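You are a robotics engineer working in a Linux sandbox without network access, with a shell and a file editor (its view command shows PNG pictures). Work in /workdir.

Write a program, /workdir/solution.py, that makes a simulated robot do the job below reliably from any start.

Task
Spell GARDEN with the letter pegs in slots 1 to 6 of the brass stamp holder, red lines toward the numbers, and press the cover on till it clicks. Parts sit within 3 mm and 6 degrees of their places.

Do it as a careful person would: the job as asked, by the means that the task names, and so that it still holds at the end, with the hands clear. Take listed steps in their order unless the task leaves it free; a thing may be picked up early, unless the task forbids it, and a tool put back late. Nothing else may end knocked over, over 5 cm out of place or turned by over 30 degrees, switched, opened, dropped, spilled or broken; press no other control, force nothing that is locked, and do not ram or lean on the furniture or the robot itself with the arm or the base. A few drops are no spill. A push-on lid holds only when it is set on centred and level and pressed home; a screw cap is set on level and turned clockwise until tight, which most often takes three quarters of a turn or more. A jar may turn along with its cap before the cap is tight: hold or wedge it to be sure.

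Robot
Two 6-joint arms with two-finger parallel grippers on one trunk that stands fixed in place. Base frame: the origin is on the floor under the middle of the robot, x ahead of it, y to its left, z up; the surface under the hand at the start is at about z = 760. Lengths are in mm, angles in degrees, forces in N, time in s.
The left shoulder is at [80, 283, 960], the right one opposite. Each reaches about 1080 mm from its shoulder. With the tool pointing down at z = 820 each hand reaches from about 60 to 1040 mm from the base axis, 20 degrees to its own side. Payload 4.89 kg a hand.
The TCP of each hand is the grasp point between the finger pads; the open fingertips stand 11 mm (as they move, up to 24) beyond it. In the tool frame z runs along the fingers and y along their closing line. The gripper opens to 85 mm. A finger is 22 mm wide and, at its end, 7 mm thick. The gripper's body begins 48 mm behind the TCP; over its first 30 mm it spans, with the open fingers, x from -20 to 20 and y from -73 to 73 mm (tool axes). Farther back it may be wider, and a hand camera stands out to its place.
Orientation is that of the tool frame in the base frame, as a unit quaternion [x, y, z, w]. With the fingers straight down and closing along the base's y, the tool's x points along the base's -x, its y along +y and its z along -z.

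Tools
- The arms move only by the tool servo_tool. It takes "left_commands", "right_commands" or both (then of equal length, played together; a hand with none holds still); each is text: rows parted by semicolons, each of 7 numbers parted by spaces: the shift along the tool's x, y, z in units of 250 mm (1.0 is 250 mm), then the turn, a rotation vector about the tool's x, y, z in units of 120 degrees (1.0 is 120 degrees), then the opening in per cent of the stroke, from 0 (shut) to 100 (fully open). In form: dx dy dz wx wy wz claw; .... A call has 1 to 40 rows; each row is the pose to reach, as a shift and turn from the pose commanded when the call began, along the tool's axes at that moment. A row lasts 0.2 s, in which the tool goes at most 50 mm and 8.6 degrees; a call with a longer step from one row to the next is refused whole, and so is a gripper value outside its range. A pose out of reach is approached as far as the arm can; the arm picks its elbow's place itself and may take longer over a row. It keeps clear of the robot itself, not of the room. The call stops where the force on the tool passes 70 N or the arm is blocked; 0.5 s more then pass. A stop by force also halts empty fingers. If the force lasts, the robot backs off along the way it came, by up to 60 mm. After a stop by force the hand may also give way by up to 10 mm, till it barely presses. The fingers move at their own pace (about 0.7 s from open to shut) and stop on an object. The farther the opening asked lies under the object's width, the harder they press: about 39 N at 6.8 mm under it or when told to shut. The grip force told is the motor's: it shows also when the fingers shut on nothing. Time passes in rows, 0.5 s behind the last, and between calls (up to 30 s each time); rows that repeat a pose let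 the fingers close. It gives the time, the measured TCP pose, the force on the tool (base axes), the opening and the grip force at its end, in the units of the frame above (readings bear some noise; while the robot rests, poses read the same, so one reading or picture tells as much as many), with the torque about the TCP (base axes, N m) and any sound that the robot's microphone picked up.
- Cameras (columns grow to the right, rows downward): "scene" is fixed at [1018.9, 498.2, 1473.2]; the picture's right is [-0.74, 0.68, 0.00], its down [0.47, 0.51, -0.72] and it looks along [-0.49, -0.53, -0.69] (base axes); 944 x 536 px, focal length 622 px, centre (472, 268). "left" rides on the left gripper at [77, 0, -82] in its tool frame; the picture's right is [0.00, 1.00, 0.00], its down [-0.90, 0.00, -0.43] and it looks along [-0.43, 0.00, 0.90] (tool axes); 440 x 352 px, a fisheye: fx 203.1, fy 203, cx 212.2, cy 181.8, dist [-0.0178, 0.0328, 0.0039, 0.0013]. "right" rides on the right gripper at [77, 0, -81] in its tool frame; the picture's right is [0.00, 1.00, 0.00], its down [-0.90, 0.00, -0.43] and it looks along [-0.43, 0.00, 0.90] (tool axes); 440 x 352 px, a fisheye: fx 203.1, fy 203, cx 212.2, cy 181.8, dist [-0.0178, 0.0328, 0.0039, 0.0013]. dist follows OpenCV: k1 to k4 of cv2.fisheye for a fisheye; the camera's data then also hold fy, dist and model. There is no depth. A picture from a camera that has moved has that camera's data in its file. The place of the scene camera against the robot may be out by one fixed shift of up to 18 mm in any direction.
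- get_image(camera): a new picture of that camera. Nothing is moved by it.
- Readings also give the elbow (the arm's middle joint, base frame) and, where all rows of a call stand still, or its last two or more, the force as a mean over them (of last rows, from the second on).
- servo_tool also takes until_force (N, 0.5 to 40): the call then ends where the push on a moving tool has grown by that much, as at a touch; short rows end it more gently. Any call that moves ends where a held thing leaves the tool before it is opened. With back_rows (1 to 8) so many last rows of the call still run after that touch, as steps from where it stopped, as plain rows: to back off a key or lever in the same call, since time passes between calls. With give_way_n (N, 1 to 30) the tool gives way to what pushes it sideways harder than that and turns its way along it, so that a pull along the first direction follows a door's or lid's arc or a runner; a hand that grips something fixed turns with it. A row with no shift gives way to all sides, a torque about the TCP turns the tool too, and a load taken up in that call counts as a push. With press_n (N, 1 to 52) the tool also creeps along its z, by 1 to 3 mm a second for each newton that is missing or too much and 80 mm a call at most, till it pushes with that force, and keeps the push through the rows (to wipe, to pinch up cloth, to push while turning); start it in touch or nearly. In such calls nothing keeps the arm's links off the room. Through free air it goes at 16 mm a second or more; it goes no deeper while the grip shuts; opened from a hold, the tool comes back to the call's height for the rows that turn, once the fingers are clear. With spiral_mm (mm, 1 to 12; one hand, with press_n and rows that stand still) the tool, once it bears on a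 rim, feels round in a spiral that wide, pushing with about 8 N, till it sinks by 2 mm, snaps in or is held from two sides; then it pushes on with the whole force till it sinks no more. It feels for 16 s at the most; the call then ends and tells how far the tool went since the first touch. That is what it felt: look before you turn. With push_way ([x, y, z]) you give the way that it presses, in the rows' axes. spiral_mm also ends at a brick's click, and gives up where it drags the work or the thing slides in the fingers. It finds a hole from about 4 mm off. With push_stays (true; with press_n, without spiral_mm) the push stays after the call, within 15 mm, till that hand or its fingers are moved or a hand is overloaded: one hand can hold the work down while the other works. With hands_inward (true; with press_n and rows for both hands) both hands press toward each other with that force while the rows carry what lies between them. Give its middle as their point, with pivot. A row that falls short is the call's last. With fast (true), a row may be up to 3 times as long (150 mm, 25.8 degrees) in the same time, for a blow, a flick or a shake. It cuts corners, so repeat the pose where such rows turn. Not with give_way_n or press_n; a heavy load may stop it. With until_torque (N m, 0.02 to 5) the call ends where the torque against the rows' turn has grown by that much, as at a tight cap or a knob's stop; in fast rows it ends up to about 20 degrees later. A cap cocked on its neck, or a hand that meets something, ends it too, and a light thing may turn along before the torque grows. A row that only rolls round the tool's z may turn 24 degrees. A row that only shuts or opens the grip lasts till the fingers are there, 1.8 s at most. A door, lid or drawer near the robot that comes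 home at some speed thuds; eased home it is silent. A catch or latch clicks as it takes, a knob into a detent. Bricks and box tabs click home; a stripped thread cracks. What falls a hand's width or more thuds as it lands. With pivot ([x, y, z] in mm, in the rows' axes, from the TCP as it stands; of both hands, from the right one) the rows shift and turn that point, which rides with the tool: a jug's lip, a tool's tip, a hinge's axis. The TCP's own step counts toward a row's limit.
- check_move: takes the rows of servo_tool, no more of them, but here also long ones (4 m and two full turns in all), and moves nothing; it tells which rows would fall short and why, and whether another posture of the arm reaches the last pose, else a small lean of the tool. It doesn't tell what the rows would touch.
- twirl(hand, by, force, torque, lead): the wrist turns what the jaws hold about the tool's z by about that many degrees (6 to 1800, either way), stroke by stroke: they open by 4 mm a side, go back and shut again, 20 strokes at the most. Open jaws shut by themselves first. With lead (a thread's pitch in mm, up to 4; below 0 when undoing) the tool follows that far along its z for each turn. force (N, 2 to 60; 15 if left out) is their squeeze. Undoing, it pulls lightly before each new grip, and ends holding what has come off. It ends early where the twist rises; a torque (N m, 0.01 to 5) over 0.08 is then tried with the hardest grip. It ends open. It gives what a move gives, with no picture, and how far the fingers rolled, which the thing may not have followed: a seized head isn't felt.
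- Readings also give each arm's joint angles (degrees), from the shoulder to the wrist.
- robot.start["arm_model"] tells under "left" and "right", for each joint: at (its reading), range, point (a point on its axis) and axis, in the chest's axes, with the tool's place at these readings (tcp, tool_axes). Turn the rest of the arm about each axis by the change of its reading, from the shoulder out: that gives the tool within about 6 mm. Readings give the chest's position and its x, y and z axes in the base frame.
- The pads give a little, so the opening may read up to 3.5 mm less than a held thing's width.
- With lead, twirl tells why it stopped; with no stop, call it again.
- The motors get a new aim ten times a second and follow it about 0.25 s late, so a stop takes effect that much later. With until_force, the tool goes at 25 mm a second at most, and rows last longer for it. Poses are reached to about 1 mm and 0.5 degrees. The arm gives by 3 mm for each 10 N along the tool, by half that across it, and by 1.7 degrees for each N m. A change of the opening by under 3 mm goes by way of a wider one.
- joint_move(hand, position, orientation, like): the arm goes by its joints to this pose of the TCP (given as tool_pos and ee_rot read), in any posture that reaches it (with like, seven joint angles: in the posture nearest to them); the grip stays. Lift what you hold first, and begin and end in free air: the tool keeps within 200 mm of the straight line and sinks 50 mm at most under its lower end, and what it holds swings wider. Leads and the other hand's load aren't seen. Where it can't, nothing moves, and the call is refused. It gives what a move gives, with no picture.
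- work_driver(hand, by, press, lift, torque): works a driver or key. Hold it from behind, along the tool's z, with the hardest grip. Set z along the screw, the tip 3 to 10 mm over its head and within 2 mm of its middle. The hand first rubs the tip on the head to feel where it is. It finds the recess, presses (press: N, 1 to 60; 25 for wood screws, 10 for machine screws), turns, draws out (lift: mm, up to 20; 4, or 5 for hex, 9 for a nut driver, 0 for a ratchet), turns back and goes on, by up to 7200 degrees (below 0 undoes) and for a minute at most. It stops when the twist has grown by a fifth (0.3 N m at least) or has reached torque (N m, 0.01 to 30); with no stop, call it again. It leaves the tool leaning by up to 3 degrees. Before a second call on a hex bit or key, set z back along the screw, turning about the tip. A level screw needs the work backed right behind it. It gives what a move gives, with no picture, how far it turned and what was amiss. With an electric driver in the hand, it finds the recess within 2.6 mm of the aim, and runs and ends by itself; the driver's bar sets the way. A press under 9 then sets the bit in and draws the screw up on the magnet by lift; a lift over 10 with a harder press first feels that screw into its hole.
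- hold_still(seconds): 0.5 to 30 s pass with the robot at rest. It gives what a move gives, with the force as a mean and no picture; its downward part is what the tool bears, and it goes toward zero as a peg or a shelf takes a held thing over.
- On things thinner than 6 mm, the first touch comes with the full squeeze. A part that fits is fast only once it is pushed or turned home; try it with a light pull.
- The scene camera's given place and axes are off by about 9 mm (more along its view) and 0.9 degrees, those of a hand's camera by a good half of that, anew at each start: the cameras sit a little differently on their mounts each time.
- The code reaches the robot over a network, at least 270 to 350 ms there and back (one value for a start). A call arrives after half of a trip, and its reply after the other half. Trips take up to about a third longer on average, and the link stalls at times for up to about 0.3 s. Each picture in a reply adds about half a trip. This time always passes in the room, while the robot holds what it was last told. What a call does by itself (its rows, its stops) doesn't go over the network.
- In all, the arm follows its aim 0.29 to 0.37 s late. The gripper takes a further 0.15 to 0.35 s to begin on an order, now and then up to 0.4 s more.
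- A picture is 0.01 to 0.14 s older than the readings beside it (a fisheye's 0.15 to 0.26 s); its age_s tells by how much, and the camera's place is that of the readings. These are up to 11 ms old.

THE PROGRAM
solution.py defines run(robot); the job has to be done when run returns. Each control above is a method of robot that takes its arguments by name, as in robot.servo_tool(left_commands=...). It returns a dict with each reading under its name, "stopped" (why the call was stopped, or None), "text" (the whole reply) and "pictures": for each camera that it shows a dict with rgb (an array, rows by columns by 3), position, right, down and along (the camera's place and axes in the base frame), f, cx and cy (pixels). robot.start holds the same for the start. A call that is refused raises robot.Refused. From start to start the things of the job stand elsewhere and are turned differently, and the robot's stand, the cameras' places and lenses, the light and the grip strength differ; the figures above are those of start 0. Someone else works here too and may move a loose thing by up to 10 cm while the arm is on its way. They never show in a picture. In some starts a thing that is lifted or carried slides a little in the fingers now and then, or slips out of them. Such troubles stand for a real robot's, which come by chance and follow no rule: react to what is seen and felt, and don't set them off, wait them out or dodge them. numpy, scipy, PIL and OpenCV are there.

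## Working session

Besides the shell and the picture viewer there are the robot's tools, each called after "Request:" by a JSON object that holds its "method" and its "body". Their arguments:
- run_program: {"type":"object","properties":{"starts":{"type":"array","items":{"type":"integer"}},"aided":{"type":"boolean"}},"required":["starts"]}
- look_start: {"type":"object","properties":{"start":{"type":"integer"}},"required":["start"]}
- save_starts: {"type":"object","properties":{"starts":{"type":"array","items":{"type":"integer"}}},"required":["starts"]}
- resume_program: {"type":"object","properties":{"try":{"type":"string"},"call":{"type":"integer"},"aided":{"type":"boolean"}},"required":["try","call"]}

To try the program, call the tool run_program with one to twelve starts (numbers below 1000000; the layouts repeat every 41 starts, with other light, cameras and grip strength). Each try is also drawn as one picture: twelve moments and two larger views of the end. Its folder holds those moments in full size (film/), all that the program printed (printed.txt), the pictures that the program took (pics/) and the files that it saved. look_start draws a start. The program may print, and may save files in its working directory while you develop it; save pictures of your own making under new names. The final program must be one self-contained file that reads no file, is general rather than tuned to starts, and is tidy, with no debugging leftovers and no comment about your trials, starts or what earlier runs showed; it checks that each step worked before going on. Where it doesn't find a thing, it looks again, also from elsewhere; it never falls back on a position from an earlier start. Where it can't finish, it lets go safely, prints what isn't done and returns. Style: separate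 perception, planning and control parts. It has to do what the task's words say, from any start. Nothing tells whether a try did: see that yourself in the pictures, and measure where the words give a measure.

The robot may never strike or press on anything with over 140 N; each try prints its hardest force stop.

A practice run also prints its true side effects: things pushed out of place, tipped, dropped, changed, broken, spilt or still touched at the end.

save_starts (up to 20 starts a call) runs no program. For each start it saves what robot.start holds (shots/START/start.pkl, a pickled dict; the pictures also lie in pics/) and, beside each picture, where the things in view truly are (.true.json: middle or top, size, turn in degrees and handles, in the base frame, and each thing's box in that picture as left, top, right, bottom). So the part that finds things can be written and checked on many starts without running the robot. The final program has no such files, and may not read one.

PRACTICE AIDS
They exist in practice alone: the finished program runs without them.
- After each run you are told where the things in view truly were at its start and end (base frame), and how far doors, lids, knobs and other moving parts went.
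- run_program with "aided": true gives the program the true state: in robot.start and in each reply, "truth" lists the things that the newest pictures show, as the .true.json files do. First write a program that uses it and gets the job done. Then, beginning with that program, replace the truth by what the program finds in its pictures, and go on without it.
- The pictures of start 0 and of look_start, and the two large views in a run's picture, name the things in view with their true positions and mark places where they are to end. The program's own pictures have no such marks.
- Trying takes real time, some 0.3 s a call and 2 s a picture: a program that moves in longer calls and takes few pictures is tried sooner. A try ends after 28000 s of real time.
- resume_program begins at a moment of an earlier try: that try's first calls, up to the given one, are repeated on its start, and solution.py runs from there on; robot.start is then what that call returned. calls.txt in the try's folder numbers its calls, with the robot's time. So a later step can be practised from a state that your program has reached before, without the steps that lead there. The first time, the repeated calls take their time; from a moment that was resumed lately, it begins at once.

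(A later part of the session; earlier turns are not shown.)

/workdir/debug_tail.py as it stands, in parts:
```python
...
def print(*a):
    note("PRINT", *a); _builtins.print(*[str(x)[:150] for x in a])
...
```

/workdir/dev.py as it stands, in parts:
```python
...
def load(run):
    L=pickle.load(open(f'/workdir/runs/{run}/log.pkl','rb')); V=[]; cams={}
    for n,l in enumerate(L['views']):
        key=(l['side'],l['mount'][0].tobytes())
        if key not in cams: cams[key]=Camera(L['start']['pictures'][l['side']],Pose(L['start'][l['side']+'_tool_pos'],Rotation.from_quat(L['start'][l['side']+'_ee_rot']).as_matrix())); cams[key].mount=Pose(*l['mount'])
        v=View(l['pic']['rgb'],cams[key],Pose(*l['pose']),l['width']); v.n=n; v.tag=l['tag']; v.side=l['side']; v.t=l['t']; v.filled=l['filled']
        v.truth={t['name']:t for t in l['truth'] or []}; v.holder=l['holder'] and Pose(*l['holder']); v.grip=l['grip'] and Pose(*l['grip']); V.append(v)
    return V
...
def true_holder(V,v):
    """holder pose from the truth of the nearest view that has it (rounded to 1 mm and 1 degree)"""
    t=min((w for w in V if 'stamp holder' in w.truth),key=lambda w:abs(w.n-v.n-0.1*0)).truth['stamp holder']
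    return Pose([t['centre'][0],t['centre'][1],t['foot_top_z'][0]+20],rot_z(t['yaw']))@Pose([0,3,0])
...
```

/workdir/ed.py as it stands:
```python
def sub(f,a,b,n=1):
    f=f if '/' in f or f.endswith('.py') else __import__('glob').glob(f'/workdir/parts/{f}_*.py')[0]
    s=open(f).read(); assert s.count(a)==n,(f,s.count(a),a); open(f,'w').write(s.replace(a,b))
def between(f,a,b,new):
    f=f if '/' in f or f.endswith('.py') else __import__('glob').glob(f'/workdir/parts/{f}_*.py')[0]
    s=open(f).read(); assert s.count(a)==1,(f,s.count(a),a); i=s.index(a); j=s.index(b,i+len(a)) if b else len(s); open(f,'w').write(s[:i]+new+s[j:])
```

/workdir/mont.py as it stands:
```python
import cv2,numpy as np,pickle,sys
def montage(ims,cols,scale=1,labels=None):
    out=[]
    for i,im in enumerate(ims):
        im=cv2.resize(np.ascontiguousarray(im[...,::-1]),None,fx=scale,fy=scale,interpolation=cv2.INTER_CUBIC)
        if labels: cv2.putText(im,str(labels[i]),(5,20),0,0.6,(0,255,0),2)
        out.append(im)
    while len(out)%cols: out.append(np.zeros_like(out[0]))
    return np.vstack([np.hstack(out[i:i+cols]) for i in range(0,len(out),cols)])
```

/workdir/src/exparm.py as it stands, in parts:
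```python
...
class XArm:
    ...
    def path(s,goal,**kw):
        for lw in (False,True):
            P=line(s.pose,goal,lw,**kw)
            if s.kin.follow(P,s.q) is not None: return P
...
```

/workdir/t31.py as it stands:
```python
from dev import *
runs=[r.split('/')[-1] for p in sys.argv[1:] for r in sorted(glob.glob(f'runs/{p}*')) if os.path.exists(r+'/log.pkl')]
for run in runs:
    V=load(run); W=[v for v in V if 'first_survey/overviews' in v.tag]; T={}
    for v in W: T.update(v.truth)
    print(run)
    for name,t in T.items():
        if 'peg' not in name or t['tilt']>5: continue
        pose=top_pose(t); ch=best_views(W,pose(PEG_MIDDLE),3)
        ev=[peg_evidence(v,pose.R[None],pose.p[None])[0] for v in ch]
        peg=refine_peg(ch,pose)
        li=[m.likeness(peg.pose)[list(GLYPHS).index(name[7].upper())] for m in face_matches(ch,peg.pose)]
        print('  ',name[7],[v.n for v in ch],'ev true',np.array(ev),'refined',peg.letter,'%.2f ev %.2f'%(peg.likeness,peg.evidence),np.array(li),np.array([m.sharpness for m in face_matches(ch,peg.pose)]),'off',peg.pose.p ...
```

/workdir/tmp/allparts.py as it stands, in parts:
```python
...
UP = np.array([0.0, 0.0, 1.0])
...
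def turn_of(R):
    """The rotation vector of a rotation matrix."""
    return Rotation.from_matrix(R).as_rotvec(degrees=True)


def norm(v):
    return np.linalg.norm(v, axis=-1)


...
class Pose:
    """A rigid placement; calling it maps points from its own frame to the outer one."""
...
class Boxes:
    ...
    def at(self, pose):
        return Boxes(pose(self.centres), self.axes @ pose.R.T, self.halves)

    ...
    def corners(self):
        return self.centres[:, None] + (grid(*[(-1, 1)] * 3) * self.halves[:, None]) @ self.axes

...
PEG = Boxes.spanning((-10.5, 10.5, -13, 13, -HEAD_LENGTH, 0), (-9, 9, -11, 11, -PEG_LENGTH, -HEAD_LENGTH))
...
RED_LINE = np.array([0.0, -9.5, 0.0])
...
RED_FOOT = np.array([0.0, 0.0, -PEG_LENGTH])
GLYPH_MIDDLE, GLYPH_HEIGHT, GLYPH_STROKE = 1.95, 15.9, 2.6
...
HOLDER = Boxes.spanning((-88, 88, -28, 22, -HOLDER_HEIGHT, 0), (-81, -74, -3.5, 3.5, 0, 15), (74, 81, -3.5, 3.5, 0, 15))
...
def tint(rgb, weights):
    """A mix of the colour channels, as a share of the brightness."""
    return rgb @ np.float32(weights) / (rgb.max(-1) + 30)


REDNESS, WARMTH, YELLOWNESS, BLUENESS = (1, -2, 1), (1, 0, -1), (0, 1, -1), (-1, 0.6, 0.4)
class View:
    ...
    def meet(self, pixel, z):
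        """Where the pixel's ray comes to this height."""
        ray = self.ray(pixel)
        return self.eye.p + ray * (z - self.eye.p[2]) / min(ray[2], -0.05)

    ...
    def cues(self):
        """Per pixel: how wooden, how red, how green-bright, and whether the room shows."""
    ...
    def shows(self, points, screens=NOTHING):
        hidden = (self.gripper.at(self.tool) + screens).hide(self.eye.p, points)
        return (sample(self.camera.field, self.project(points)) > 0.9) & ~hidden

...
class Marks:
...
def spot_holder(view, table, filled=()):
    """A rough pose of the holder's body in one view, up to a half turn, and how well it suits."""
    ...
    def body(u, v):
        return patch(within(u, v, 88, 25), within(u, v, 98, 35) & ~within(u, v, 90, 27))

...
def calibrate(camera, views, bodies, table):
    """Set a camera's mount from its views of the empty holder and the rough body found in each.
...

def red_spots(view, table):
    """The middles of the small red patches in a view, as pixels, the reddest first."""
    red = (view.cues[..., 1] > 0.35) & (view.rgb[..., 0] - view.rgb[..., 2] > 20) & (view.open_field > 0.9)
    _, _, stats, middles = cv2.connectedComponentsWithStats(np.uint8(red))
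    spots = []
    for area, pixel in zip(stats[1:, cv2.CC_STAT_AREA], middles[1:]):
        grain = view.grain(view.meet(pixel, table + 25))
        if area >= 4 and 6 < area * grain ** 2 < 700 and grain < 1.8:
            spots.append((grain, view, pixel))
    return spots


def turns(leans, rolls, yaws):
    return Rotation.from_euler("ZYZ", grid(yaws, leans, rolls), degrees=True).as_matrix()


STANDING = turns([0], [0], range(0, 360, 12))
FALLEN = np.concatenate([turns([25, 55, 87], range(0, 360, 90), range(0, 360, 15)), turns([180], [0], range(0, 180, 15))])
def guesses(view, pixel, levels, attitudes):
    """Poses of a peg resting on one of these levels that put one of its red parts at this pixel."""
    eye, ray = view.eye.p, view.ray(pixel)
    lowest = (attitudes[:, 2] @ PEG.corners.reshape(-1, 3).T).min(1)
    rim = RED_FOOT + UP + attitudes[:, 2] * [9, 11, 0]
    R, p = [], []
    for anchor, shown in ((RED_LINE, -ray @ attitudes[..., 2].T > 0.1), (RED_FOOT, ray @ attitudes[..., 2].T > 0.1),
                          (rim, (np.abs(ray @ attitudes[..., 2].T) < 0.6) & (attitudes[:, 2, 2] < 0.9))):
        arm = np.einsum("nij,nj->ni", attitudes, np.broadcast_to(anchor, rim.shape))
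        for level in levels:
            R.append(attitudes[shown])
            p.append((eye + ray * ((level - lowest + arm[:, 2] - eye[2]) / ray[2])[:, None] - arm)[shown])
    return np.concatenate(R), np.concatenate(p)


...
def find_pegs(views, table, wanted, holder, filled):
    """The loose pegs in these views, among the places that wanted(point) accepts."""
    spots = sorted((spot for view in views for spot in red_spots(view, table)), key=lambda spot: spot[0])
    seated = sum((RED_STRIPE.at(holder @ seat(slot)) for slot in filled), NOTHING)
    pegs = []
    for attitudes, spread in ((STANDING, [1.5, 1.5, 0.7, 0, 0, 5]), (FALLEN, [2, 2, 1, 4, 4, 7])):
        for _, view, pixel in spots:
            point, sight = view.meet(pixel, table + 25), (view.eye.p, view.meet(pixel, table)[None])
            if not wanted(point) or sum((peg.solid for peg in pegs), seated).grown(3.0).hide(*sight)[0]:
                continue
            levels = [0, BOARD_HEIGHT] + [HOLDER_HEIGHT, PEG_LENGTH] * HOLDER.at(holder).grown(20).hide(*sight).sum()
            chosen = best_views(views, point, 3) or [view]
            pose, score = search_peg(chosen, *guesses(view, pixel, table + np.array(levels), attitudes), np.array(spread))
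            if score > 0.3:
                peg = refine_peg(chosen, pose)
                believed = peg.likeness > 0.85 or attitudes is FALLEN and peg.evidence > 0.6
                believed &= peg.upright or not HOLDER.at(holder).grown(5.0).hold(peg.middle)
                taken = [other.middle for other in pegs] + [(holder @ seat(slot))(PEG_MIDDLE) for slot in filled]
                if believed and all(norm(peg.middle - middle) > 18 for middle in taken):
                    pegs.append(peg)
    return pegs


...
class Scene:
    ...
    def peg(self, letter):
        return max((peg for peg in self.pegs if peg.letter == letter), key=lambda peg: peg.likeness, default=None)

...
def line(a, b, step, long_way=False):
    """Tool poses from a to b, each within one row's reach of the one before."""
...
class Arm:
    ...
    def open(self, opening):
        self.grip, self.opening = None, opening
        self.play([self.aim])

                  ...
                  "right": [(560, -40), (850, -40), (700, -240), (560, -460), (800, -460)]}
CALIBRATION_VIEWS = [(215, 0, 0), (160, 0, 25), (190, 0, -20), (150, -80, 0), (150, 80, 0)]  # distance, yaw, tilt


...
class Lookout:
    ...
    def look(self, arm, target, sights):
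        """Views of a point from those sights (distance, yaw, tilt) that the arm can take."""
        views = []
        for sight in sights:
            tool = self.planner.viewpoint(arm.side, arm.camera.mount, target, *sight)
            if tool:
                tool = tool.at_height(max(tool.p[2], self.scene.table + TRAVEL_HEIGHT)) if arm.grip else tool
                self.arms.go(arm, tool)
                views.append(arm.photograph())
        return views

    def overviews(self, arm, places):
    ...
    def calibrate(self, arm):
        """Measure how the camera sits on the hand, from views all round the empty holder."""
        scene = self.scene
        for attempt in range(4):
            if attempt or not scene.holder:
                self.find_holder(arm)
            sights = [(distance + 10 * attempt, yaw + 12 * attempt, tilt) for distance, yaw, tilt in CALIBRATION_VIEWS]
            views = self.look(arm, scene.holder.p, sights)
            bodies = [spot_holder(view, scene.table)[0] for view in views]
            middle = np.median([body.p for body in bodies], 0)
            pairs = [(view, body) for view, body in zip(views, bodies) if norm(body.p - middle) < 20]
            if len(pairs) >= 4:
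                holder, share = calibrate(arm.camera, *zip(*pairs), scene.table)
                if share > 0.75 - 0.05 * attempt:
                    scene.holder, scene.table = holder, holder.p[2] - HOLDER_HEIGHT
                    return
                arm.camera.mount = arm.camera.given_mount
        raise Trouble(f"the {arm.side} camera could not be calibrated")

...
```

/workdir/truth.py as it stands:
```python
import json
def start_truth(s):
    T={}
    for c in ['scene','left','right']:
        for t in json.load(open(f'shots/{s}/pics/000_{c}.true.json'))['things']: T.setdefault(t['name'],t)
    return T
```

```bash
cd /workdir && cat >> dev.py <<'E'
def load_best(run):
    V=load(run); M=pickle.load(open('/workdir/tmp/best_mounts.pkl','rb'))
    for v in V:
        if (run,v.side) in M: v.camera.mount=Pose(*M[run,v.side])
    return V
def runs_of(args): return [r.split('/')[-1] for p in args for r in sorted(glob.glob(f'/workdir/runs/{p}*')) if os.path.exists(r+'/log.pkl')]
E
sed -i 's/V=load(run)/V=load_best(run)/' t31.py; python t31.py 017_start46 017_start47
cat > t35.py <<'E'
from dev import *
M=pickle.load(open('tmp/best_mounts.pkl','rb'))
for run in runs_of(sys.argv[1:]):
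    V=load(run)
    for side in('left','right'):
        C=[v for v in V if v.side==side and 'first_survey/calibrate' in v.tag][-5:]
        S=[v for v in V if v.side==side and 'first_survey/overviews' in v.tag]
        H=true_holder(V,C[0]); S=[v for v in S if v.shows(HOLDER[:1].at(H).corners[0]).all() and norm((v.meet((212,151),780)-H.p)[:2])>70]
        cam=C[0].camera; best=Pose(*M[run,side]); res=[]
        for W in (C,C+S):
            cam.mount=cam.given_mount
            for v in W: v.camera=cam
            h,share=calibrate(cam,W,[spot_holder(v,760)[0] for v in W],760)
            res.append('%s %s %.2f'%(cam.mount.p-best.p,turn_of(cam.mount.R@best.R.T),share))
        print(run,side,' | '.join(res),[tuple((v.meet((212,151),780)-H.p)[:2].round().astype(int).tolist()) for v in S])
E
python t35.py 017 014 013
```

```text
017_start46
   g [10, 9, 11] ev true [1.84 1.72 1.72] refined G 0.97 ev 1.73 [0.98 0.97 0.95] [0.95 0.86 0.63] off [ 0.07 -0.45  0.23]
   a [8, 11, 7] ev true [0.78 1.28 1.  ] refined A 0.97 ev 1.07 [0.97 0.97 0.94] [0.88 0.7  0.57] off [-0.24 -0.5   0.47]
   r [18, 19, 7] ev true [0.82 0.53 1.07] refined R 0.94 ev 0.82 [0.94 0.91 0.95] [0.93 0.66 0.61] off [-0.16  0.28  0.55]
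   e [11, 9, 8] ev true [1.23 0.91 1.08] refined E 0.97 ev 1.06 [0.98 0.97 0.97] [0.85 0.85 0.72] off [ 0.17 -0.12  0.33]
   n [18, 7, 19] ev true [0.56 0.76 0.97] refined N 0.96 ev 0.85 [0.96 0.97 0.94] [1.03 0.74 0.63] off [-0.43  0.13  0.43]
   s [9, 10, 8] ev true [1.37 1.29 1.29] refined S 0.98 ev 1.34 [0.98 0.97 0.97] [1.   0.82 0.74] off [ 0.26 -0.31  0.17]
   t [8, 11, 7] ev true [1.05 1.13 0.63] refined T 0.97 ev 0.97 [0.97 0.97 0.95] [0.81 0.8  0.48] off [-0.02 -0.08  0.48]
   b [18, 19, 7] ev true [1.11 0.71 0.89] refined B 0.97 ev 1.01 [0.98 0.95 0.95] [0.93 0.8  0.56] off [-0.28  0.68  0.42]
017_start47
   a [6, 9, 7] ev true [2.02 1.84 1.4 ] refined A 0.99 ev 1.79 [0.99 0.99 0.95] [0.94 0.78 0.58] off [-0.2  -0.22 -0.07]
   d [9, 10, 8] ev true [1.39 1.39 1.34] refined D 0.97 ev 1.39 [0.98 0.97 0.96] [0.93 0.88 0.73] off [ 0.2 -0.1 -0.2]
   e [9, 10, 8] ev true [1.16 1.68 1.1 ] refined E 0.97 ev 1.35 [0.98 0.98 0.93] [0.98 0.81 0.57] off [ 0.3  -0.04 -0.08]
   n [17, 20, 18] ev true [1.14 1.18 0.39] refined N 0.97 ev 0.95 [0.98 0.98 0.9 ] [0.95 0.83 0.66] off [ 0.18 -0.04  0.88]
   s [9, 10, 8] ev true [1.16 1.45 1.25] refined S 0.98 ev 1.29 [0.99 0.96 0.94] [1.04 0.72 0.63] off [ 0.34 -0.2  -0.27]
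   t [9, 8, 10] ev true [0.9  0.99 0.94] refined T 0.97 ev 0.97 [0.98 0.97 0.97] [1.   0.77 0.81] off [ 0.22 -0.21 -0.3 ]
   b [19, 18, 7] ev true [1.6  1.3  1.14] refined B 0.97 ev 1.40 [0.98 0.97 0.94] [0.83 0.75 0.45] off [-0.16 -0.    0.46]
017_start43 left [ 0.21 -0.36  0.26] [-0.06 -0.1  -0.35] 0.85 | [ 0.2  -0.1   0.27] [-0.04 -0.09 -0.01] 0.85 [(-53, 162)]
017_start43 right [ 0.01 -0.03  0.11] [-0.01 -0.03  0.04] 0.93 | [ 0.05 -0.18  0.09] [-0.08 -0.03  0.06] 0.81 [(-53, -214)]
017_start45 left [-0.15 -0.19 -0.16] [-0.1   0.1   0.12] 0.87 | [-0.17 -0.11 -0.18] [ 0.01  0.09 -0.1 ] 0.87 [(-16, 112), (-14, 295)]
017_start45 right [-0.53  0.86 -0.22] [0.24 0.19 0.24] 0.91 | [-0.29  0.22 -0.31] [0.03 0.12 0.17] 0.91 [(-18, -79)]
017_start46 left [ 0.17 -1.51 -0.01] [-0.06 -0.1  -1.46] 0.92 | [ 0.04 -0.27 -0.09] [-0.1  -0.02  0.05] 0.91 [(-14, 170)]
017_start46 right [ 0.26 -1.1  -0.38] [-0.18 -0.06 -0.58] 0.95 | [ 0.13 -0.34 -0.35] [-0.1  -0.04 -0.04] 0.91 [(-16, -206)]
017_start47 left [-0.   -0.21 -0.28] [-0.32  0.01  0.79] 0.93 | [ 0.05 -0.16 -0.15] [-0.12 -0.02  0.19] 0.68 [(-66, 297)]
017_start47 right [-0.44  0.38 -0.31] [ 0.12  0.16 -0.  ] 0.93 | [-0.13  0.03 -0.33] [ 0.01  0.06 -0.  ] 0.93 [(-65, -83)]
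017_start49 left [-0.27 -0.08 -0.16] [-0.06  0.11  0.14] 0.87 | [-0.27 -0.08 -0.16] [-0.06  0.11  0.14] 0.87 []
017_start49 right [ 0.05 -0.22 -0.12] [-0.15 -0.    0.27] 0.92 | [ 0.04  0.09 -0.17] [ 0.01 -0.    0.05] 0.91 [(-21, -238)]
017_start51 left [ 0.67 -0.86  0.1 ] [-0.33 -0.25  0.06] 0.94 | [ 0.73 -0.63  0.08] [-0.25 -0.27  0.07] 0.95 [(-61, 122)]
017_start51 right [-0.67 -0.23 -0.13] [-0.26  0.23  0.64] 0.95 | [-0.02 -0.09  0.03] [-0.03  0.01 -0.01] 0.87 [(129, -69), (-61, -68), (-62, -279)]
017_start53 left [ 0.25 -0.3  -0.04] [ 0.01 -0.13 -0.39] 0.87 | [ 0.25  0.13 -0.1 ] [ 0.   -0.13  0.17] 0.87 [(-28, 80), (-27, 269)]
017_start53 right [-0.21 -0.38 -0.38] [-0.05  0.06 -0.25] 0.88 | [-0.05  0.03 -0.14] [-0.    0.02  0.01] 0.78 [(-27, -301)]
017_start55 left [-0.02 -1.26 -0.02] [-0.35 -0.01 -0.29] 0.91 | [ 0.01 -0.73 -0.11] [-0.25  0.    0.01] 0.91 [(-28, 121)]
017_start55 right [-0.17  0.05 -0.07] [-0.08  0.07  0.4 ] 0.90 | [-0.17 -0.09 -0.05] [-0.03  0.07  0.01] 0.90 [(-29, -67), (-28, -275)]
014_start11 left [ 0.08 -0.76  0.11] [-0.01 -0.05 -0.83] 0.93 | [0.16 0.03 0.12] [-0.02 -0.07  0.11] 0.93 [(-40, 214)]
014_start11 right [-0.15 -0.03 -0.04] [ 0.01  0.06 -0.07] 0.92 | [-0.15 -0.03 -0.04] [ 0.01  0.06 -0.07] 0.92 []
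014_start9 left [ 0.18 -0.73 -0.07] [-0.21 -0.05 -0.18] 0.87 | [ 0.29 -0.17  0.01] [-0.11 -0.12  0.14] 0.87 [(-23, -84), (-24, 106)]
014_start9 right [ 0.1  -0.16 -0.17] [ 0.02 -0.04 -0.27] 0.88 | [ 0.12  0.02 -0.04] [-0.   -0.04  0.02] 0.83 [(-24, -270)]
013_start0 left [ -5.59  -1.94 -15.26] [-0.54  1.75  1.47] 0.00 | [-0.53 -0.21  0.09] [ 0.05  0.08 -0.01] 0.02 [(76, 82), (-116, 83)]
013_start0 right [-0.15  0.47  0.01] [0.1  0.05 0.27] 0.97 | [-0.2  -0.13 -0.09] [-0.05  0.07  0.03] 0.85 [(-45, -128), (-47, -340)]
013_start13 left [ 0.34 -0.09 -0.05] [-0.1  -0.14  0.3 ] 0.92 | [ 0.31 -0.01 -0.06] [-0.05 -0.12  0.2 ] 0.92 [(-15, 174)]
013_start13 right [ 0.18 -0.56 -0.02] [ 0.07 -0.09 -0.86] 0.90 | [ 0.18 -0.14  0.02] [-0.02 -0.06 -0.08] 0.87 [(-15, -206)]
013_start36 left [ 0.25 -0.29  0.33] [-0.12 -0.12  0.  ] 0.90 | [ 0.24 -0.04  0.25] [-0.01 -0.11 -0.04] 0.90 [(-24, 219)]
013_start36 right [0.03 0.17 0.23] [ 0.13 -0.03 -0.17] 0.93 | [ 0.05 -0.1   0.21] [-0.03 -0.04 -0.03] 0.92 [(-23, -166)]
```

```bash
cd /workdir && python - <<'E'
from ed import *
sub('h','''CALIBRATION_VIEWS = [(215, 0, 0), (160, 0, 25), (190, 0, -20), (150, -80, 0), (150, 80, 0)]  # distance, yaw, tilt
''','''# How far to the left of the holder the camera aims, then its distance, yaw and tilt.
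CALIBRATION_VIEWS = [(0, 215, 0, 0), (130, 215, 0, 0), (-130, 215, 0, 0), (0, 160, 0, 25), (0, 190, 0, -20),
                     (0, 150, -80, 0), (0, 150, 80, 0)]
''')
between('h','''            sights = [(distance + 10 * attempt''','''                holder, share = calibrate(''','''            views = []
            for aside, distance, yaw, tilt in CALIBRATION_VIEWS:
                sight = distance + 10 * attempt, yaw + 12 * attempt, tilt
                views += self.look(arm, scene.holder.p + [0, aside, 0], [sight])
            bodies = [spot_holder(view, scene.table)[0] for view in views]
            middle = np.median([body.p for body in bodies], 0)
            pairs = [(view, body) for view, body in zip(views, bodies) if norm(body.p - middle) < 30]
            if len(pairs) >= 6 - attempt // 2:
''')
between('e','def red_spots(view, table):','def turns(','''def patches(view, mask, table, least_area, most_area):
    """The patches of a mask that cover so many square mm of a peg, each as (grain, view, middle pixel)."""
    _, _, stats, middles = cv2.connectedComponentsWithStats(np.uint8(mask & (view.open_field > 0.9)))
    spots = []
    for area, pixel in zip(stats[1:, cv2.CC_STAT_AREA], middles[1:]):
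        grain = view.grain(view.meet(pixel, table + 25))
        if area >= 4 and least_area < area * grain ** 2 < most_area and grain < 1.8:
            spots.append((grain, view, pixel))
    return spots


def red_spots(view, table):
    """What may be the red line or the red foot of a peg."""
    return patches(view, (view.cues[..., 1] > 0.35) & (view.rgb[..., 0] - view.rgb[..., 2] > 20), table, 6, 700)


def ink_spots(view, table):
    """What may be the letter on a peg: it still shows where glare has bleached the red line."""
    blank = cv2.morphologyEx(view.rgb, cv2.MORPH_CLOSE, cv2.getStructuringElement(cv2.MORPH_ELLIPSE, (9, 9)))
    wooden = (tint(blank, WARMTH) > 0.06) | (blank[..., 0] > 245)
    return patches(view, wooden & (view.rgb[..., 0] < 0.8 * blank[..., 0]), table, 45, 230)


''')
sub('e','''    """Poses of a peg resting on one of these levels that put one of its red parts at this pixel."""
    eye, ray = view.eye.p, view.ray(pixel)
    lowest = (attitudes[:, 2] @ PEG.corners.reshape(-1, 3).T).min(1)
    rim = RED_FOOT + UP + attitudes[:, 2] * [9, 11, 0]
    R, p = [], []
    for anchor, shown in ((RED_LINE, -ray @ attitudes[..., 2].T > 0.1), (RED_FOOT, ray @ attitudes[..., 2].T > 0.1),
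                          (rim, (np.abs(ray @ attitudes[..., 2].T) < 0.6) & (attitudes[:, 2, 2] < 0.9))):
''','''    """Poses of a peg resting on one of these levels that put its letter or one of its red parts at this pixel."""
    eye, ray = view.eye.p, view.ray(pixel)
    lowest = (attitudes[:, 2] @ PEG.corners.reshape(-1, 3).T).min(1)
    rim = RED_FOOT + UP + attitudes[:, 2] * [9, 11, 0]
    facing, standing = -attitudes[..., 2] @ ray, attitudes[:, 2, 2] > 0.95
    R, p = [], []
    for anchor, shown in ((RED_LINE, facing > 0.1), ([0, GLYPH_MIDDLE, 0], standing), (RED_FOOT, facing < -0.1),
                          (rim, (np.abs(facing) < 0.6) & ~standing)):
''')
sub('e','''    spots = sorted((spot for view in views for spot in red_spots(view, table)), key=lambda spot: spot[0])
''','''    red, ink = (sorted((spot for view in views for spot in find(view, table)), key=lambda spot: spot[0])
                for find in (red_spots, ink_spots))
''')
sub('e','''    for attitudes, spread in ((STANDING, [1.5, 1.5, 0.7, 0, 0, 5]), (FALLEN, [2, 2, 1, 4, 4, 7])):
''','''    for spots, attitudes, spread in ((red + ink, STANDING, [1.5, 1.5, 0.7, 0, 0, 5]), (red, FALLEN, [2, 2, 1, 4, 4, 7])):
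''')
E
cat > t36.py <<'E'
from dev import *
import allparts as A
mode=sys.argv[1]; gain=float(sys.argv[2])
if 'i' in mode: 
    red0=A.red_spots; A.red_spots=lambda v,t: []
for run in runs_of(sys.argv[3:]):
    V=load_best(run) if 'b' in mode else load(run); W=[v for v in V if 'first_survey/overviews' in v.tag]; T={}
    for v in W: T.update(v.truth); v.rgb=np.minimum(v.rgb*gain,255)
    t0=time.process_time(); P=find_pegs(W,760,in_working_area,W[-1].holder,()); dt=time.process_time()-t0
    out=[]; used=set()
    for name,t in T.items():
        if 'peg' not in name: continue
        p=min(P,key=lambda p:norm(p.middle-t['centre']),default=None); L=name[7].upper()+('_' if t['tilt']>5 else '')
        if p is None or norm(p.middle-t['centre'])>8: out.append(L+':MISS')
        else: used.add(p); out.append('%s:%s%.2f'%(L,'' if p.letter==L[0] else p.letter or '?',p.likeness))
    print(run,'ink',sum(len(ink_spots(v,760)) for v in W),'red',sum(len(red_spots(v,760)) for v in W),'cpu %.1f'%dt,' '.join(out),'FALSE',[(p.letter,p.middle.round().tolist(),round(float(p.evidence),2),round(float(p.likeness),2)) for p in P if p not in used])
E
python t36.py b 1 017 & python t36.py bi 1 017 014 013 > tmp/o2; wait; cat tmp/o2
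```

```text
017_start43 ink 116 red 41 cpu 7.2 G:0.96 A:0.97 R:0.97 D:0.97 E_:?0.94 N:0.97 B:0.98 S:0.97 T:0.96 FALSE []
017_start45 ink 100 red 57 cpu 8.6 G:0.96 A:0.95 R:0.97 D:0.96 E:0.97 N_:?0.00 S:0.96 T:0.96 B:0.98 FALSE [(None, [662.0, -74.0, 790.0], 0.69, 0.6)]
017_start46 ink 99 red 33 cpu 8.5 G:0.97 A:0.97 R:0.94 D_:?0.94 E:0.97 N:0.89 S:0.98 T:0.97 B:0.97 FALSE []
017_start47 ink 103 red 35 cpu 7.4 G_:?0.00 A:0.99 R_:?0.00 D:0.97 E:0.98 N:0.98 S:0.98 T:0.98 B:0.98 FALSE []
017_start49 ink 101 red 40 cpu 5.2 G:0.95 A:0.94 R:0.96 D_:?0.00 E:0.96 N_:?0.91 B:0.96 S:0.95 T:0.96 FALSE []
017_start51 ink 127 red 53 cpu 8.5 G:0.97 A:0.97 R_:?0.90 D:0.97 E_:?0.91 N_:?0.00 S:0.97 T:0.96 B:0.97 FALSE []
017_start53 ink 121 red 48 cpu 8.4 G_:?0.00 A:0.97 R:0.97 D:0.97 E:0.97 N:0.97 B:0.97 S:0.97 T:0.96 FALSE []
017_start55 ink 102 red 48 cpu 7.8 G_:?0.00 A:0.97 R:0.98 D:0.97 E_:?0.00 N:0.98 S:0.97 T:0.96 B:0.98 FALSE [(None, [643.0, -59.0, 791.0], 0.64, 0.8)]
017_start43 ink 116 red 41 cpu 4.8 G:0.96 A:0.97 R:0.97 D:0.97 E_:MISS N:0.98 B:0.98 S:0.97 T:0.96 FALSE []
017_start45 ink 100 red 57 cpu 3.8 G:0.96 A:0.95 R:0.97 D:0.96 E:0.96 N_:MISS S:0.96 T:0.96 B:0.98 FALSE []
017_start46 ink 99 red 33 cpu 5.1 G:0.97 A:0.97 R:0.94 D_:MISS E:0.97 N:0.89 S:0.98 T:0.97 B:0.97 FALSE []
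017_start47 ink 103 red 35 cpu 5.0 G_:MISS A:0.99 R_:MISS D:0.97 E:0.98 N:0.98 S:0.98 T:0.98 B:0.97 FALSE []
017_start49 ink 101 red 40 cpu 3.3 G:0.95 A:0.95 R:0.96 D_:MISS E:0.97 N_:MISS B:0.96 S:0.95 T:0.96 FALSE []
017_start51 ink 127 red 53 cpu 4.3 G:0.97 A:0.97 R_:MISS D:0.97 E_:MISS N_:MISS S:0.97 T:0.96 B:0.97 FALSE []
017_start53 ink 121 red 48 cpu 4.5 G_:MISS A:0.97 R:0.97 D:0.97 E:0.97 N:0.97 B:0.97 S:0.96 T:0.96 FALSE []
017_start55 ink 102 red 48 cpu 3.9 G_:MISS A:0.97 R:0.98 D:0.97 E_:MISS N:0.98 S:0.97 T:0.96 B:0.98 FALSE []
014_start11 ink 115 red 40 cpu 4.0 G:0.97 A:0.97 R:0.98 D:0.97 E:0.97 N:0.98 S:0.97 T:0.96 B:0.97 FALSE []
014_start9 ink 113 red 43 cpu 4.7 G:0.97 A:0.98 R:0.98 D:0.97 E:0.98 N:0.98 B:0.97 S:0.97 T:0.97 FALSE []
013_start0 ink 85 red 41 cpu 3.6 G_:MISS A_:MISS R_:MISS D:0.97 E:0.97 N:0.97 S:0.97 T:0.98 B:0.97 FALSE []
013_start13 ink 75 red 33 cpu 3.5 G:0.98 A_:MISS R:0.98 D:0.97 E_:MISS N:0.98 B:0.98 S:0.98 T:0.96 FALSE []
013_start36 ink 108 red 57 cpu 4.8 G:0.96 A:0.97 R:0.97 D:0.95 E:0.97 N_:MISS S:0.97 B:0.96 T:0.96 FALSE []
```

```bash
cd /workdir && (python t36.py b 1.35 017 > tmp/o1; python t36.py x 1 017 > tmp/o3) & (cd /workdir; python t36.py b 0.55 017 > tmp/o2;  python t36.py b 1.8 017 > tmp/o4); wait; cd /workdir; for i in 1 4 2 3; do cat tmp/o$i; echo; done
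```

```text
017_start43 ink 128 red 35 cpu 8.2 G:0.95 A:0.96 R:0.96 D:0.96 E_:?0.95 N:0.97 B:0.97 S:0.96 T:0.96 FALSE []
017_start45 ink 119 red 59 cpu 9.3 G:0.96 A:0.95 R:?0.89 D:0.96 E:0.97 N_:?0.00 S:0.96 T:0.96 B:0.98 FALSE [(None, [623.0, -50.0, 793.0], 0.64, 0.84)]
017_start46 ink 112 red 32 cpu 9.4 G:0.93 A:0.88 R:MISS D_:?0.93 E:0.94 N:MISS S:0.93 T:0.87 B:?0.86 FALSE []
017_start47 ink 108 red 40 cpu 12.5 G_:?0.00 A:0.96 R_:?0.00 D:0.97 E:0.97 N:0.96 S:0.97 T:0.96 B:0.95 FALSE [(None, [644.0, -26.0, 788.0], 0.71, 0.85)]
017_start49 ink 131 red 43 cpu 6.6 G:0.95 A:0.95 R:0.95 D_:?0.00 E:0.96 N_:?0.91 B:0.95 S:0.95 T:0.96 FALSE [(None, [628.0, 109.0, 786.0], 0.8, 0.12)]
017_start51 ink 140 red 38 cpu 8.4 G:0.93 A:0.96 R_:?0.90 D:0.95 E_:?0.92 N_:?0.00 S:0.94 T:0.95 B:0.97 FALSE []
017_start53 ink 157 red 46 cpu 9.2 G_:?0.00 A:0.96 R:0.97 D:0.96 E:0.95 N:0.97 B:0.96 S:0.96 T:0.97 FALSE []
017_start55 ink 116 red 58 cpu 10.6 G_:?0.00 A:0.97 R:0.98 D:0.96 E_:?0.00 N:0.98 S:0.97 T:0.97 B:0.98 FALSE [(None, [636.0, -65.0, 787.0], 0.78, 0.09)]

017_start43 ink 134 red 30 cpu 10.3 G:0.89 A:0.91 R:0.90 D:0.90 E_:?0.91 N:0.87 B:?0.88 S:0.91 T:0.87 FALSE []
017_start45 ink 130 red 50 cpu 8.5 G:0.92 A:0.91 R:MISS D:0.94 E:0.93 N_:?0.00 S:0.92 T:0.91 B:0.93 FALSE [(None, [659.0, -73.0, 791.0], 0.76, 0.84), (None, [605.0, -36.0, 793.0], 0.52, 0.88)]
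017_start46 ink 106 red 30 cpu 8.3 G:MISS A:MISS R:MISS D_:?0.94 E:0.87 N:MISS S:MISS T:MISS B:MISS FALSE [(None, [629.0, 78.0, 789.0], 0.94, 0.64)]
017_start47 ink 89 red 44 cpu 11.8 G_:?0.00 A:MISS R_:MISS D:0.89 E:MISS N:0.86 S:MISS T:MISS B:?0.86 FALSE [(None, [699.0, -63.0, 788.0], 0.61, 0.71)]
017_start49 ink 149 red 40 cpu 6.8 G:0.95 A:0.94 R:0.91 D_:?0.00 E:0.94 N_:?0.91 B:?0.92 S:0.95 T:0.96 FALSE [(None, [626.0, 109.0, 785.0], 0.84, 0.5)]
017_start51 ink 151 red 37 cpu 8.9 G:MISS A:0.90 R_:?0.90 D:?0.88 E_:?0.92 N_:?0.00 S:0.86 T:MISS B:0.93 FALSE []
017_start53 ink 147 red 37 cpu 9.2 G_:?0.00 A:0.92 R:0.94 D:0.91 E:0.88 N:0.91 B:?0.89 S:0.91 T:0.94 FALSE [(None, [452.0, -598.0, 773.0], 0.89, 0.0)]
017_start55 ink 114 red 54 cpu 11.8 G_:?0.00 A:0.95 R:0.94 D:0.89 E_:?0.00 N:0.98 S:0.91 T:0.89 B:0.96 FALSE [(None, [655.0, -51.0, 788.0], 0.69, 0.43)]

017_start43 ink 104 red 32 cpu 4.9 G:0.96 A:0.97 R:0.97 D:0.97 E_:?0.95 N:0.98 B:0.98 S:0.97 T:0.96 FALSE []
017_start45 ink 99 red 33 cpu 4.4 G:0.96 A:0.95 R:0.97 D:0.96 E:0.96 N_:?0.00 S:0.96 T:0.96 B:0.98 FALSE []
017_start46 ink 92 red 18 cpu 4.8 G:0.97 A:0.97 R:0.94 D_:?0.94 E:0.97 N:?0.89 S:0.98 T:0.97 B:0.97 FALSE []
017_start47 ink 94 red 24 cpu 4.6 G_:?0.00 A:0.99 R_:?0.00 D:0.97 E:0.98 N:0.98 S:0.98 T:0.98 B:0.98 FALSE []
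017_start49 ink 91 red 31 cpu 4.1 G:0.95 A:0.95 R:0.96 D_:?0.00 E:0.96 N_:?0.91 B:0.96 S:0.95 T:0.96 FALSE []
017_start51 ink 111 red 32 cpu 4.8 G:0.97 A:0.97 R_:?0.90 D:0.96 E_:?0.93 N_:?0.00 S:0.97 T:0.96 B:0.97 FALSE []
017_start53 ink 102 red 34 cpu 5.2 G_:?0.00 A:0.97 R:0.97 D:0.97 E:0.97 N:0.97 B:0.97 S:0.97 T:0.97 FALSE []
017_start55 ink 89 red 33 cpu 4.3 G_:?0.00 A:0.97 R:0.98 D:0.97 E_:?0.00 N:0.98 S:0.97 T:0.96 B:0.98 FALSE []

017_start43 ink 116 red 41 cpu 6.7 G:0.96 A:0.97 R:0.97 D:0.97 E_:?0.96 N:0.98 B:0.98 S:0.97 T:0.96 FALSE []
017_start45 ink 99 red 58 cpu 8.6 G:0.95 A:0.95 R:0.97 D:0.96 E:0.97 N_:?0.00 S:0.95 T:0.96 B:0.98 FALSE [(None, [608.0, -38.0, 789.0], 0.64, 0.81)]
017_start46 ink 99 red 32 cpu 13.5 G:MISS A:0.87 R:MISS D_:?0.00 E:MISS N:MISS S:MISS T:MISS B:0.93 FALSE [(None, [625.0, 59.0, 814.0], 0.68, 0.37)]
017_start47 ink 103 red 35 cpu 6.8 G_:?0.00 A:0.96 R_:?0.00 D:0.94 E:0.89 N:0.98 S:0.93 T:0.89 B:0.98 FALSE []
017_start49 ink 102 red 41 cpu 5.1 G:0.95 A:0.94 R:0.96 D_:?0.00 E:0.96 N_:?0.91 B:0.96 S:0.95 T:0.95 FALSE []
017_start51 ink 127 red 52 cpu 8.4 G:0.97 A:0.97 R_:?0.91 D:0.96 E_:?0.92 N_:?0.00 S:0.97 T:0.96 B:0.94 FALSE [(None, [951.0, 601.0, 772.0], 0.86, 0.91)]
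017_start53 ink 121 red 46 cpu 8.6 G_:?0.00 A:0.97 R:0.97 D:0.96 E:0.96 N:0.97 B:0.96 S:0.97 T:0.96 FALSE []
017_start55 ink 102 red 48 cpu 8.3 G_:?0.00 A:0.97 R:0.98 D:0.95 E_:?0.00 N:0.99 S:0.97 T:0.97 B:0.98 FALSE []
```

Request:
{"method": "save_starts", "body": {"starts": [82,83,84,85,86,87,88,89,90,91,92,93,94,95,96,97,98,99,100,101]}}

```text
shots/82: start.pkl, pics/000_scene.true.json, pics/000_right.true.json, pics/000_left.true.json
shots/83: start.pkl, pics/000_scene.true.json, pics/000_right.true.json, pics/000_left.true.json
shots/84: start.pkl, pics/000_scene.true.json, pics/000_right.true.json, pics/000_left.true.json
shots/85: start.pkl, pics/000_scene.true.json, pics/000_right.true.json, pics/000_left.true.json
shots/86: start.pkl, pics/000_scene.true.json, pics/000_right.true.json, pics/000_left.true.json
shots/87: start.pkl, pics/000_scene.true.json, pics/000_right.true.json, pics/000_left.true.json
shots/88: start.pkl, pics/000_scene.true.json, pics/000_right.true.json, pics/000_left.true.json
shots/89: start.pkl, pics/000_scene.true.json, pics/000_right.true.json, pics/000_left.true.json
shots/90: start.pkl, pics/000_scene.true.json, pics/000_right.true.json, pics/000_left.true.json
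shots/91: start.pkl, pics/000_scene.true.json, pics/000_right.true.json, pics/000_left.true.json
shots/92: start.pkl, pics/000_scene.true.json, pics/000_right.true.json, pics/000_left.true.json
shots/93: start.pkl, pics/000_scene.true.json, pics/000_right.true.json, pics/000_left.true.json
shots/94: start.pkl, pics/000_scene.true.json, pics/000_right.true.json, pics/000_left.true.json
shots/95: start.pkl, pics/000_scene.true.json, pics/000_right.true.json, pics/000_left.true.json
shots/96: start.pkl, pics/000_scene.true.json, pics/000_right.true.json, pics/000_left.true.json
shots/97: start.pkl, pics/000_scene.true.json, pics/000_right.true.json, pics/000_left.true.json
shots/98: start.pkl, pics/000_scene.true.json, pics/000_right.true.json, pics/000_left.true.json
shots/99: start.pkl, pics/000_scene.true.json, pics/000_right.true.json, pics/000_left.true.json
shots/100: start.pkl, pics/000_scene.true.json, pics/000_right.true.json, pics/000_left.true.json
shots/101: start.pkl, pics/000_scene.true.json, pics/000_right.true.json, pics/000_left.true.json
```

```bash
cd /workdir && cat truth.py; grep -h -A8 "> put_down" runs/017_*/notes.txt runs/013_*/notes.txt runs/016_*/notes.txt| grep "until_force" | cut -c1-260 | head -50
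```

```text
import json
def start_truth(s):
    T={}
    for c in ['scene','left','right']:
        for t in json.load(open(f'shots/{s}/pics/000_{c}.true.json'))['things']: T.setdefault(t['name'],t)
    return T
 265.3      . left 21 {'until_force': 3} [599.1   0.7 799.7] err [1.1  0.08 5.59] F [0.2, 0.1, 0.6] M [0.02, 0.05, -0.01] w 21.1 32.1 ['stopped in row 20 (left hand): the force on the tool changed by as much as was asked; the commanded pose now l']
 350.9      . left 21 {'until_force': 3} [601.7  12.7 794. ] err [0.36 1.43 1.95] F [0.4, -0.2, 0.4] M [-0.02, -0.02, -0.01] w 21.1 31.7 ['stopped in row 21 (left hand): the force on the tool changed by as much as was asked; the commanded pose now l']
 401.4      . left 21 {'until_force': 3} [583.1 -13.5 800.9] err [-0.03 -0.25  5.34] F [1.0, -0.1, 1.2] M [-0.03, -0.01, 0.04] w 20.8 31.5 ['stopped in row 21 (left hand): the force on the tool changed by as much as was asked; the commanded pose now l']
 312.9      . right 21 {'until_force': 3} [ 589.1 -141.9  799.7] err [ 0.1  -0.48  5.44] F [0.2, 1.1, 1.0] M [0.0, -0.01, -0.01] w 21.2 27.6 ['stopped in row 20 (right hand): the force on the tool changed by as much as was asked; the commanded pose now ']
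 152.8      . left 21 {'until_force': 3} [613.  175.5 801.6] err [-0.78  0.86  5.9 ] F [0.8, 0.8, 0.3] M [0.0, 0.01, 0.01] w 21.3 22.7 ['stopped in row 19 (left hand): the force on the tool changed by as much as was asked; the commanded pose now l']
 165.2      . left 21 {'until_force': 3} [588.  103.3 802.3] err [-0.04 -0.65  5.21] F [-0.2, -0.6, 0.8] M [0.0, 0.01, 0.01] w 25.9 26.4 ['stopped in row 21 (left hand): the force on the tool changed by as much as was asked; the commanded pose now l']
 258.0      . right 21 {'until_force': 3} [ 587.9 -103.1  799.9] err [ 0.62 -0.22  4.63] F [-0.1, 0.5, 1.6] M [-0.02, 0.02, -0.02] w 26.1 26.5 ['stopped in row 21 (right hand): the force on the tool changed by as much as was asked; the commanded pose now ']
 306.3      . left 21 {'until_force': 3} [607.5 184.7 793.5] err [-0.19 -0.36  5.12] F [-0.5, 0.6, 0.4] M [0.0, 0.01, -0.03] w 26.0 24.8 ['stopped in row 19 (left hand): the force on the tool changed by as much as was asked; the commanded pose now l']
 344.0      . left 21 {'until_force': 3} [652.  203.4 799.9] err [0.69 0.71 5.55] F [1.2, 0.5, 1.0] M [0.01, -0.04, 0.01] w 26.2 25.1 ['stopped in row 19 (left hand): the force on the tool changed by as much as was asked; the commanded pose now l']
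 469.6      . right 21 {'until_force': 3} [ 618.2 -287.1  800.8] err [-0.25  0.89  5.73] F [-0.8, 0.1, 2.0] M [-0.01, -0.01, 0.01] w 25.8 25.2 ['stopped in row 20 (right hand): the force on the tool changed by as much as was asked; the commanded pose now ']
 263.2      . right 21 {'until_force': 3} [ 596.7 -120.9  800.6] err [ 0.16 -0.01  6.07] F [0.4, -0.3, 1.2] M [0.05, 0.0, 0.02] w 26.0 40.1 ['stopped in row 20 (right hand): the force on the tool changed by as much as was asked; the commanded pose now ']
 383.8      . left 21 {'until_force': 3} [603.1 119.  829. ] err [ 0.15 -0.57 34.16] F [-0.1, -0.2, 2.6] M [0.05, 0.02, -0.01] w 13.7 0.1 ['stopped in row 9 (left hand): the force on the tool changed by as much as was asked; the commanded pose now li']
 452.3      . right 21 {'until_force': 3} [ 618.6 -229.8  811.6] err [ 0.07 -0.01 17.33] F [1.1, 0.3, 1.9] M [0.04, 0.05, -0.01] w 20.5 39.4 ['stopped in row 12 (right hand): the force on the tool changed by as much as was asked; the commanded pose now ']
 528.9     . right 21 {'until_force': 3} [600.1 -99.9 814.1] err [0.57 0.2  4.57] F [-1.1, 0.7, -0.1] M [0.1, 0.02, 0.02] w 23.5 39.7 ['stopped in row 20 (right hand): the force on the tool changed by as much as was asked; the commanded pose now ']
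 157.3      . left 21 {'until_force': 3} [600.7 530.5 803.4] err [ 0.01 -0.04  6.88] F [0.1, 0.8, -0.1] M [0.01, 0.0, 0.04] w 21.3 34.2 ['stopped in row 19 (left hand): the force on the tool changed by as much as was asked; the commanded pose now l']
 161.3      . left 21 {'until_force': 3} [610.7  36.  808.4] err [0.64 0.19 5.24] F [0.1, 1.6, 0.4] M [-0.04, 0.02, 0.0] w 25.9 35.4 ['stopped in row 20 (left hand): the force on the tool changed by as much as was asked; the commanded pose now l']
 351.0      . left 21 {'until_force': 3} [585.7 126.9 810. ] err [ 0.16  0.95 13.65] F [-0.1, 0.0, 0.9] M [0.0, 0.0, 0.0] w 26.1 36.0 ['stopped in row 14 (left hand): the force on the tool changed by as much as was asked; the commanded pose now l']
 158.9      . left 21 {'until_force': 3} [610.5  81.1 794.8] err [ 0.28 -0.47  4.21] F [0.0, 0.3, 0.8] M [-0.02, -0.03, 0.01] w 26.2 38.7 ['stopped in row 20 (left hand): the force on the tool changed by as much as was asked; the commanded pose now l']
 197.7      . left 21 {'until_force': 3} [582.7  66.  800.5] err [ 0.21 -0.24  5.73] F [0.4, -0.6, 1.2] M [-0.03, -0.03, -0.02] w 26.0 38.7 ['stopped in row 20 (left hand): the force on the tool changed by as much as was asked; the commanded pose now l']
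 300.7      . left 21 {'until_force': 3} [595.6  71.3 792.4] err [ 0.59 -0.13  2.76] F [-0.1, 0.9, 1.0] M [0.0, 0.02, 0.0] w 25.8 38.7 ['stopped in row 21 (left hand): the force on the tool changed by as much as was asked; the commanded pose now l']
 351.0      . left 21 {'until_force': 3} [589.9  60.6 801. ] err [ 0.21 -1.04  5.73] F [-0.5, 0.4, 1.2] M [0.03, 0.01, 0.0] w 26.0 38.7 ['stopped in row 20 (left hand): the force on the tool changed by as much as was asked; the commanded pose now l']
 416.5      . right 21 {'until_force': 3} [ 600.4 -368.4  791.7] err [-0.49  0.56  2.97] F [1.2, -0.5, 0.8] M [0.0, -0.02, 0.01] w 21.1 39.2 ['stopped in row 21 (right hand): the force on the tool changed by as much as was asked; the commanded pose now ']
 463.9      . right 21 {'until_force': 3} [ 616.5 -312.8  808.9] err [ 0.3  -0.51 12.86] F [-0.9, 0.0, 0.9] M [-0.02, 0.04, 0.02] w 20.7 38.7 ['stopped in row 15 (right hand): the force on the tool changed by as much as was asked; the commanded pose now ']
 196.0      . right 21 {'until_force': 3} [616.5 165.5 802.6] err [0.85 0.52 6.17] F [-0.3, 0.7, 2.5] M [0.04, 0.03, 0.0] w 26.1 24.8 ['stopped in row 19 (right hand): the force on the tool changed by as much as was asked; the commanded pose now ']
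 330.6      . left 21 {'until_force': 3} [622.6 455.8 802.3] err [0.5  0.37 5.48] F [-0.1, -0.2, 0.9] M [-0.01, 0.01, 0.02] w 26.1 25.0 ['stopped in row 20 (left hand): the force on the tool changed by as much as was asked; the commanded pose now l']
 333.5      . left 21 {'until_force': 3} [626.8 132.7 804.4] err [ 0.49 -0.15 14.21] F [0.1, -0.5, 0.6] M [0.04, 0.0, 0.02] w 25.7 34.4 ['stopped in row 14 (left hand): the force on the tool changed by as much as was asked; the commanded pose now l']
 370.8      . left 21 {'until_force': 3} [607.2  59.2 802.3] err [ 0.66 -0.48  7.01] F [0.2, 0.3, 0.8] M [-0.04, -0.02, -0.01] w 26.3 33.9 ['stopped in row 20 (left hand): the force on the tool changed by as much as was asked; the commanded pose now l']
 483.0      . left 21 {'until_force': 3} [602.1  38.7 800.2] err [ 1.04 -0.39  5.31] F [-0.4, -0.4, 0.4] M [-0.02, -0.02, 0.0] w 20.9 33.4 ['stopped in row 21 (left hand): the force on the tool changed by as much as was asked; the commanded pose now l']
 578.0      . right 21 {'until_force': 3} [ 594.7 -160.2  800.3] err [-0.67 -0.1   5.01] F [0.6, 0.8, 0.0] M [0.02, -0.03, 0.01] w 25.9 33.7 ['stopped in row 21 (right hand): the force on the tool changed by as much as was asked; the commanded pose now ']
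 294.9      . right 21 {'until_force': 3} [ 617.9 -131.8  810.1] err [ 0.04 -1.27 13.81] F [0.3, 0.3, 0.8] M [0.04, 0.02, 0.03] w 26.0 26.8 ['stopped in row 14 (right hand): the force on the tool changed by as much as was asked; the commanded pose now ']
 278.1      . right 21 {'until_force': 3} [ 691.1 -270.2  817.2] err [ 0.08  0.43 12.52] F [0.6, 0.4, -0.4] M [-0.03, 0.05, -0.03] w 23.9 24.9 ['stopped in row 15 (right hand): the force on the tool changed by as much as was asked; the commanded pose now ']
 269.5      . right 21 {'until_force': 3} [ 610.1 -164.   823.4] err [ 1.27 -0.63 12.74] F [-0.9, 0.4, -0.2] M [0.03, -0.02, 0.0] w 23.6 28.7 ['stopped in row 14 (right hand): the force on the tool changed by as much as was asked; the commanded pose now ']
```

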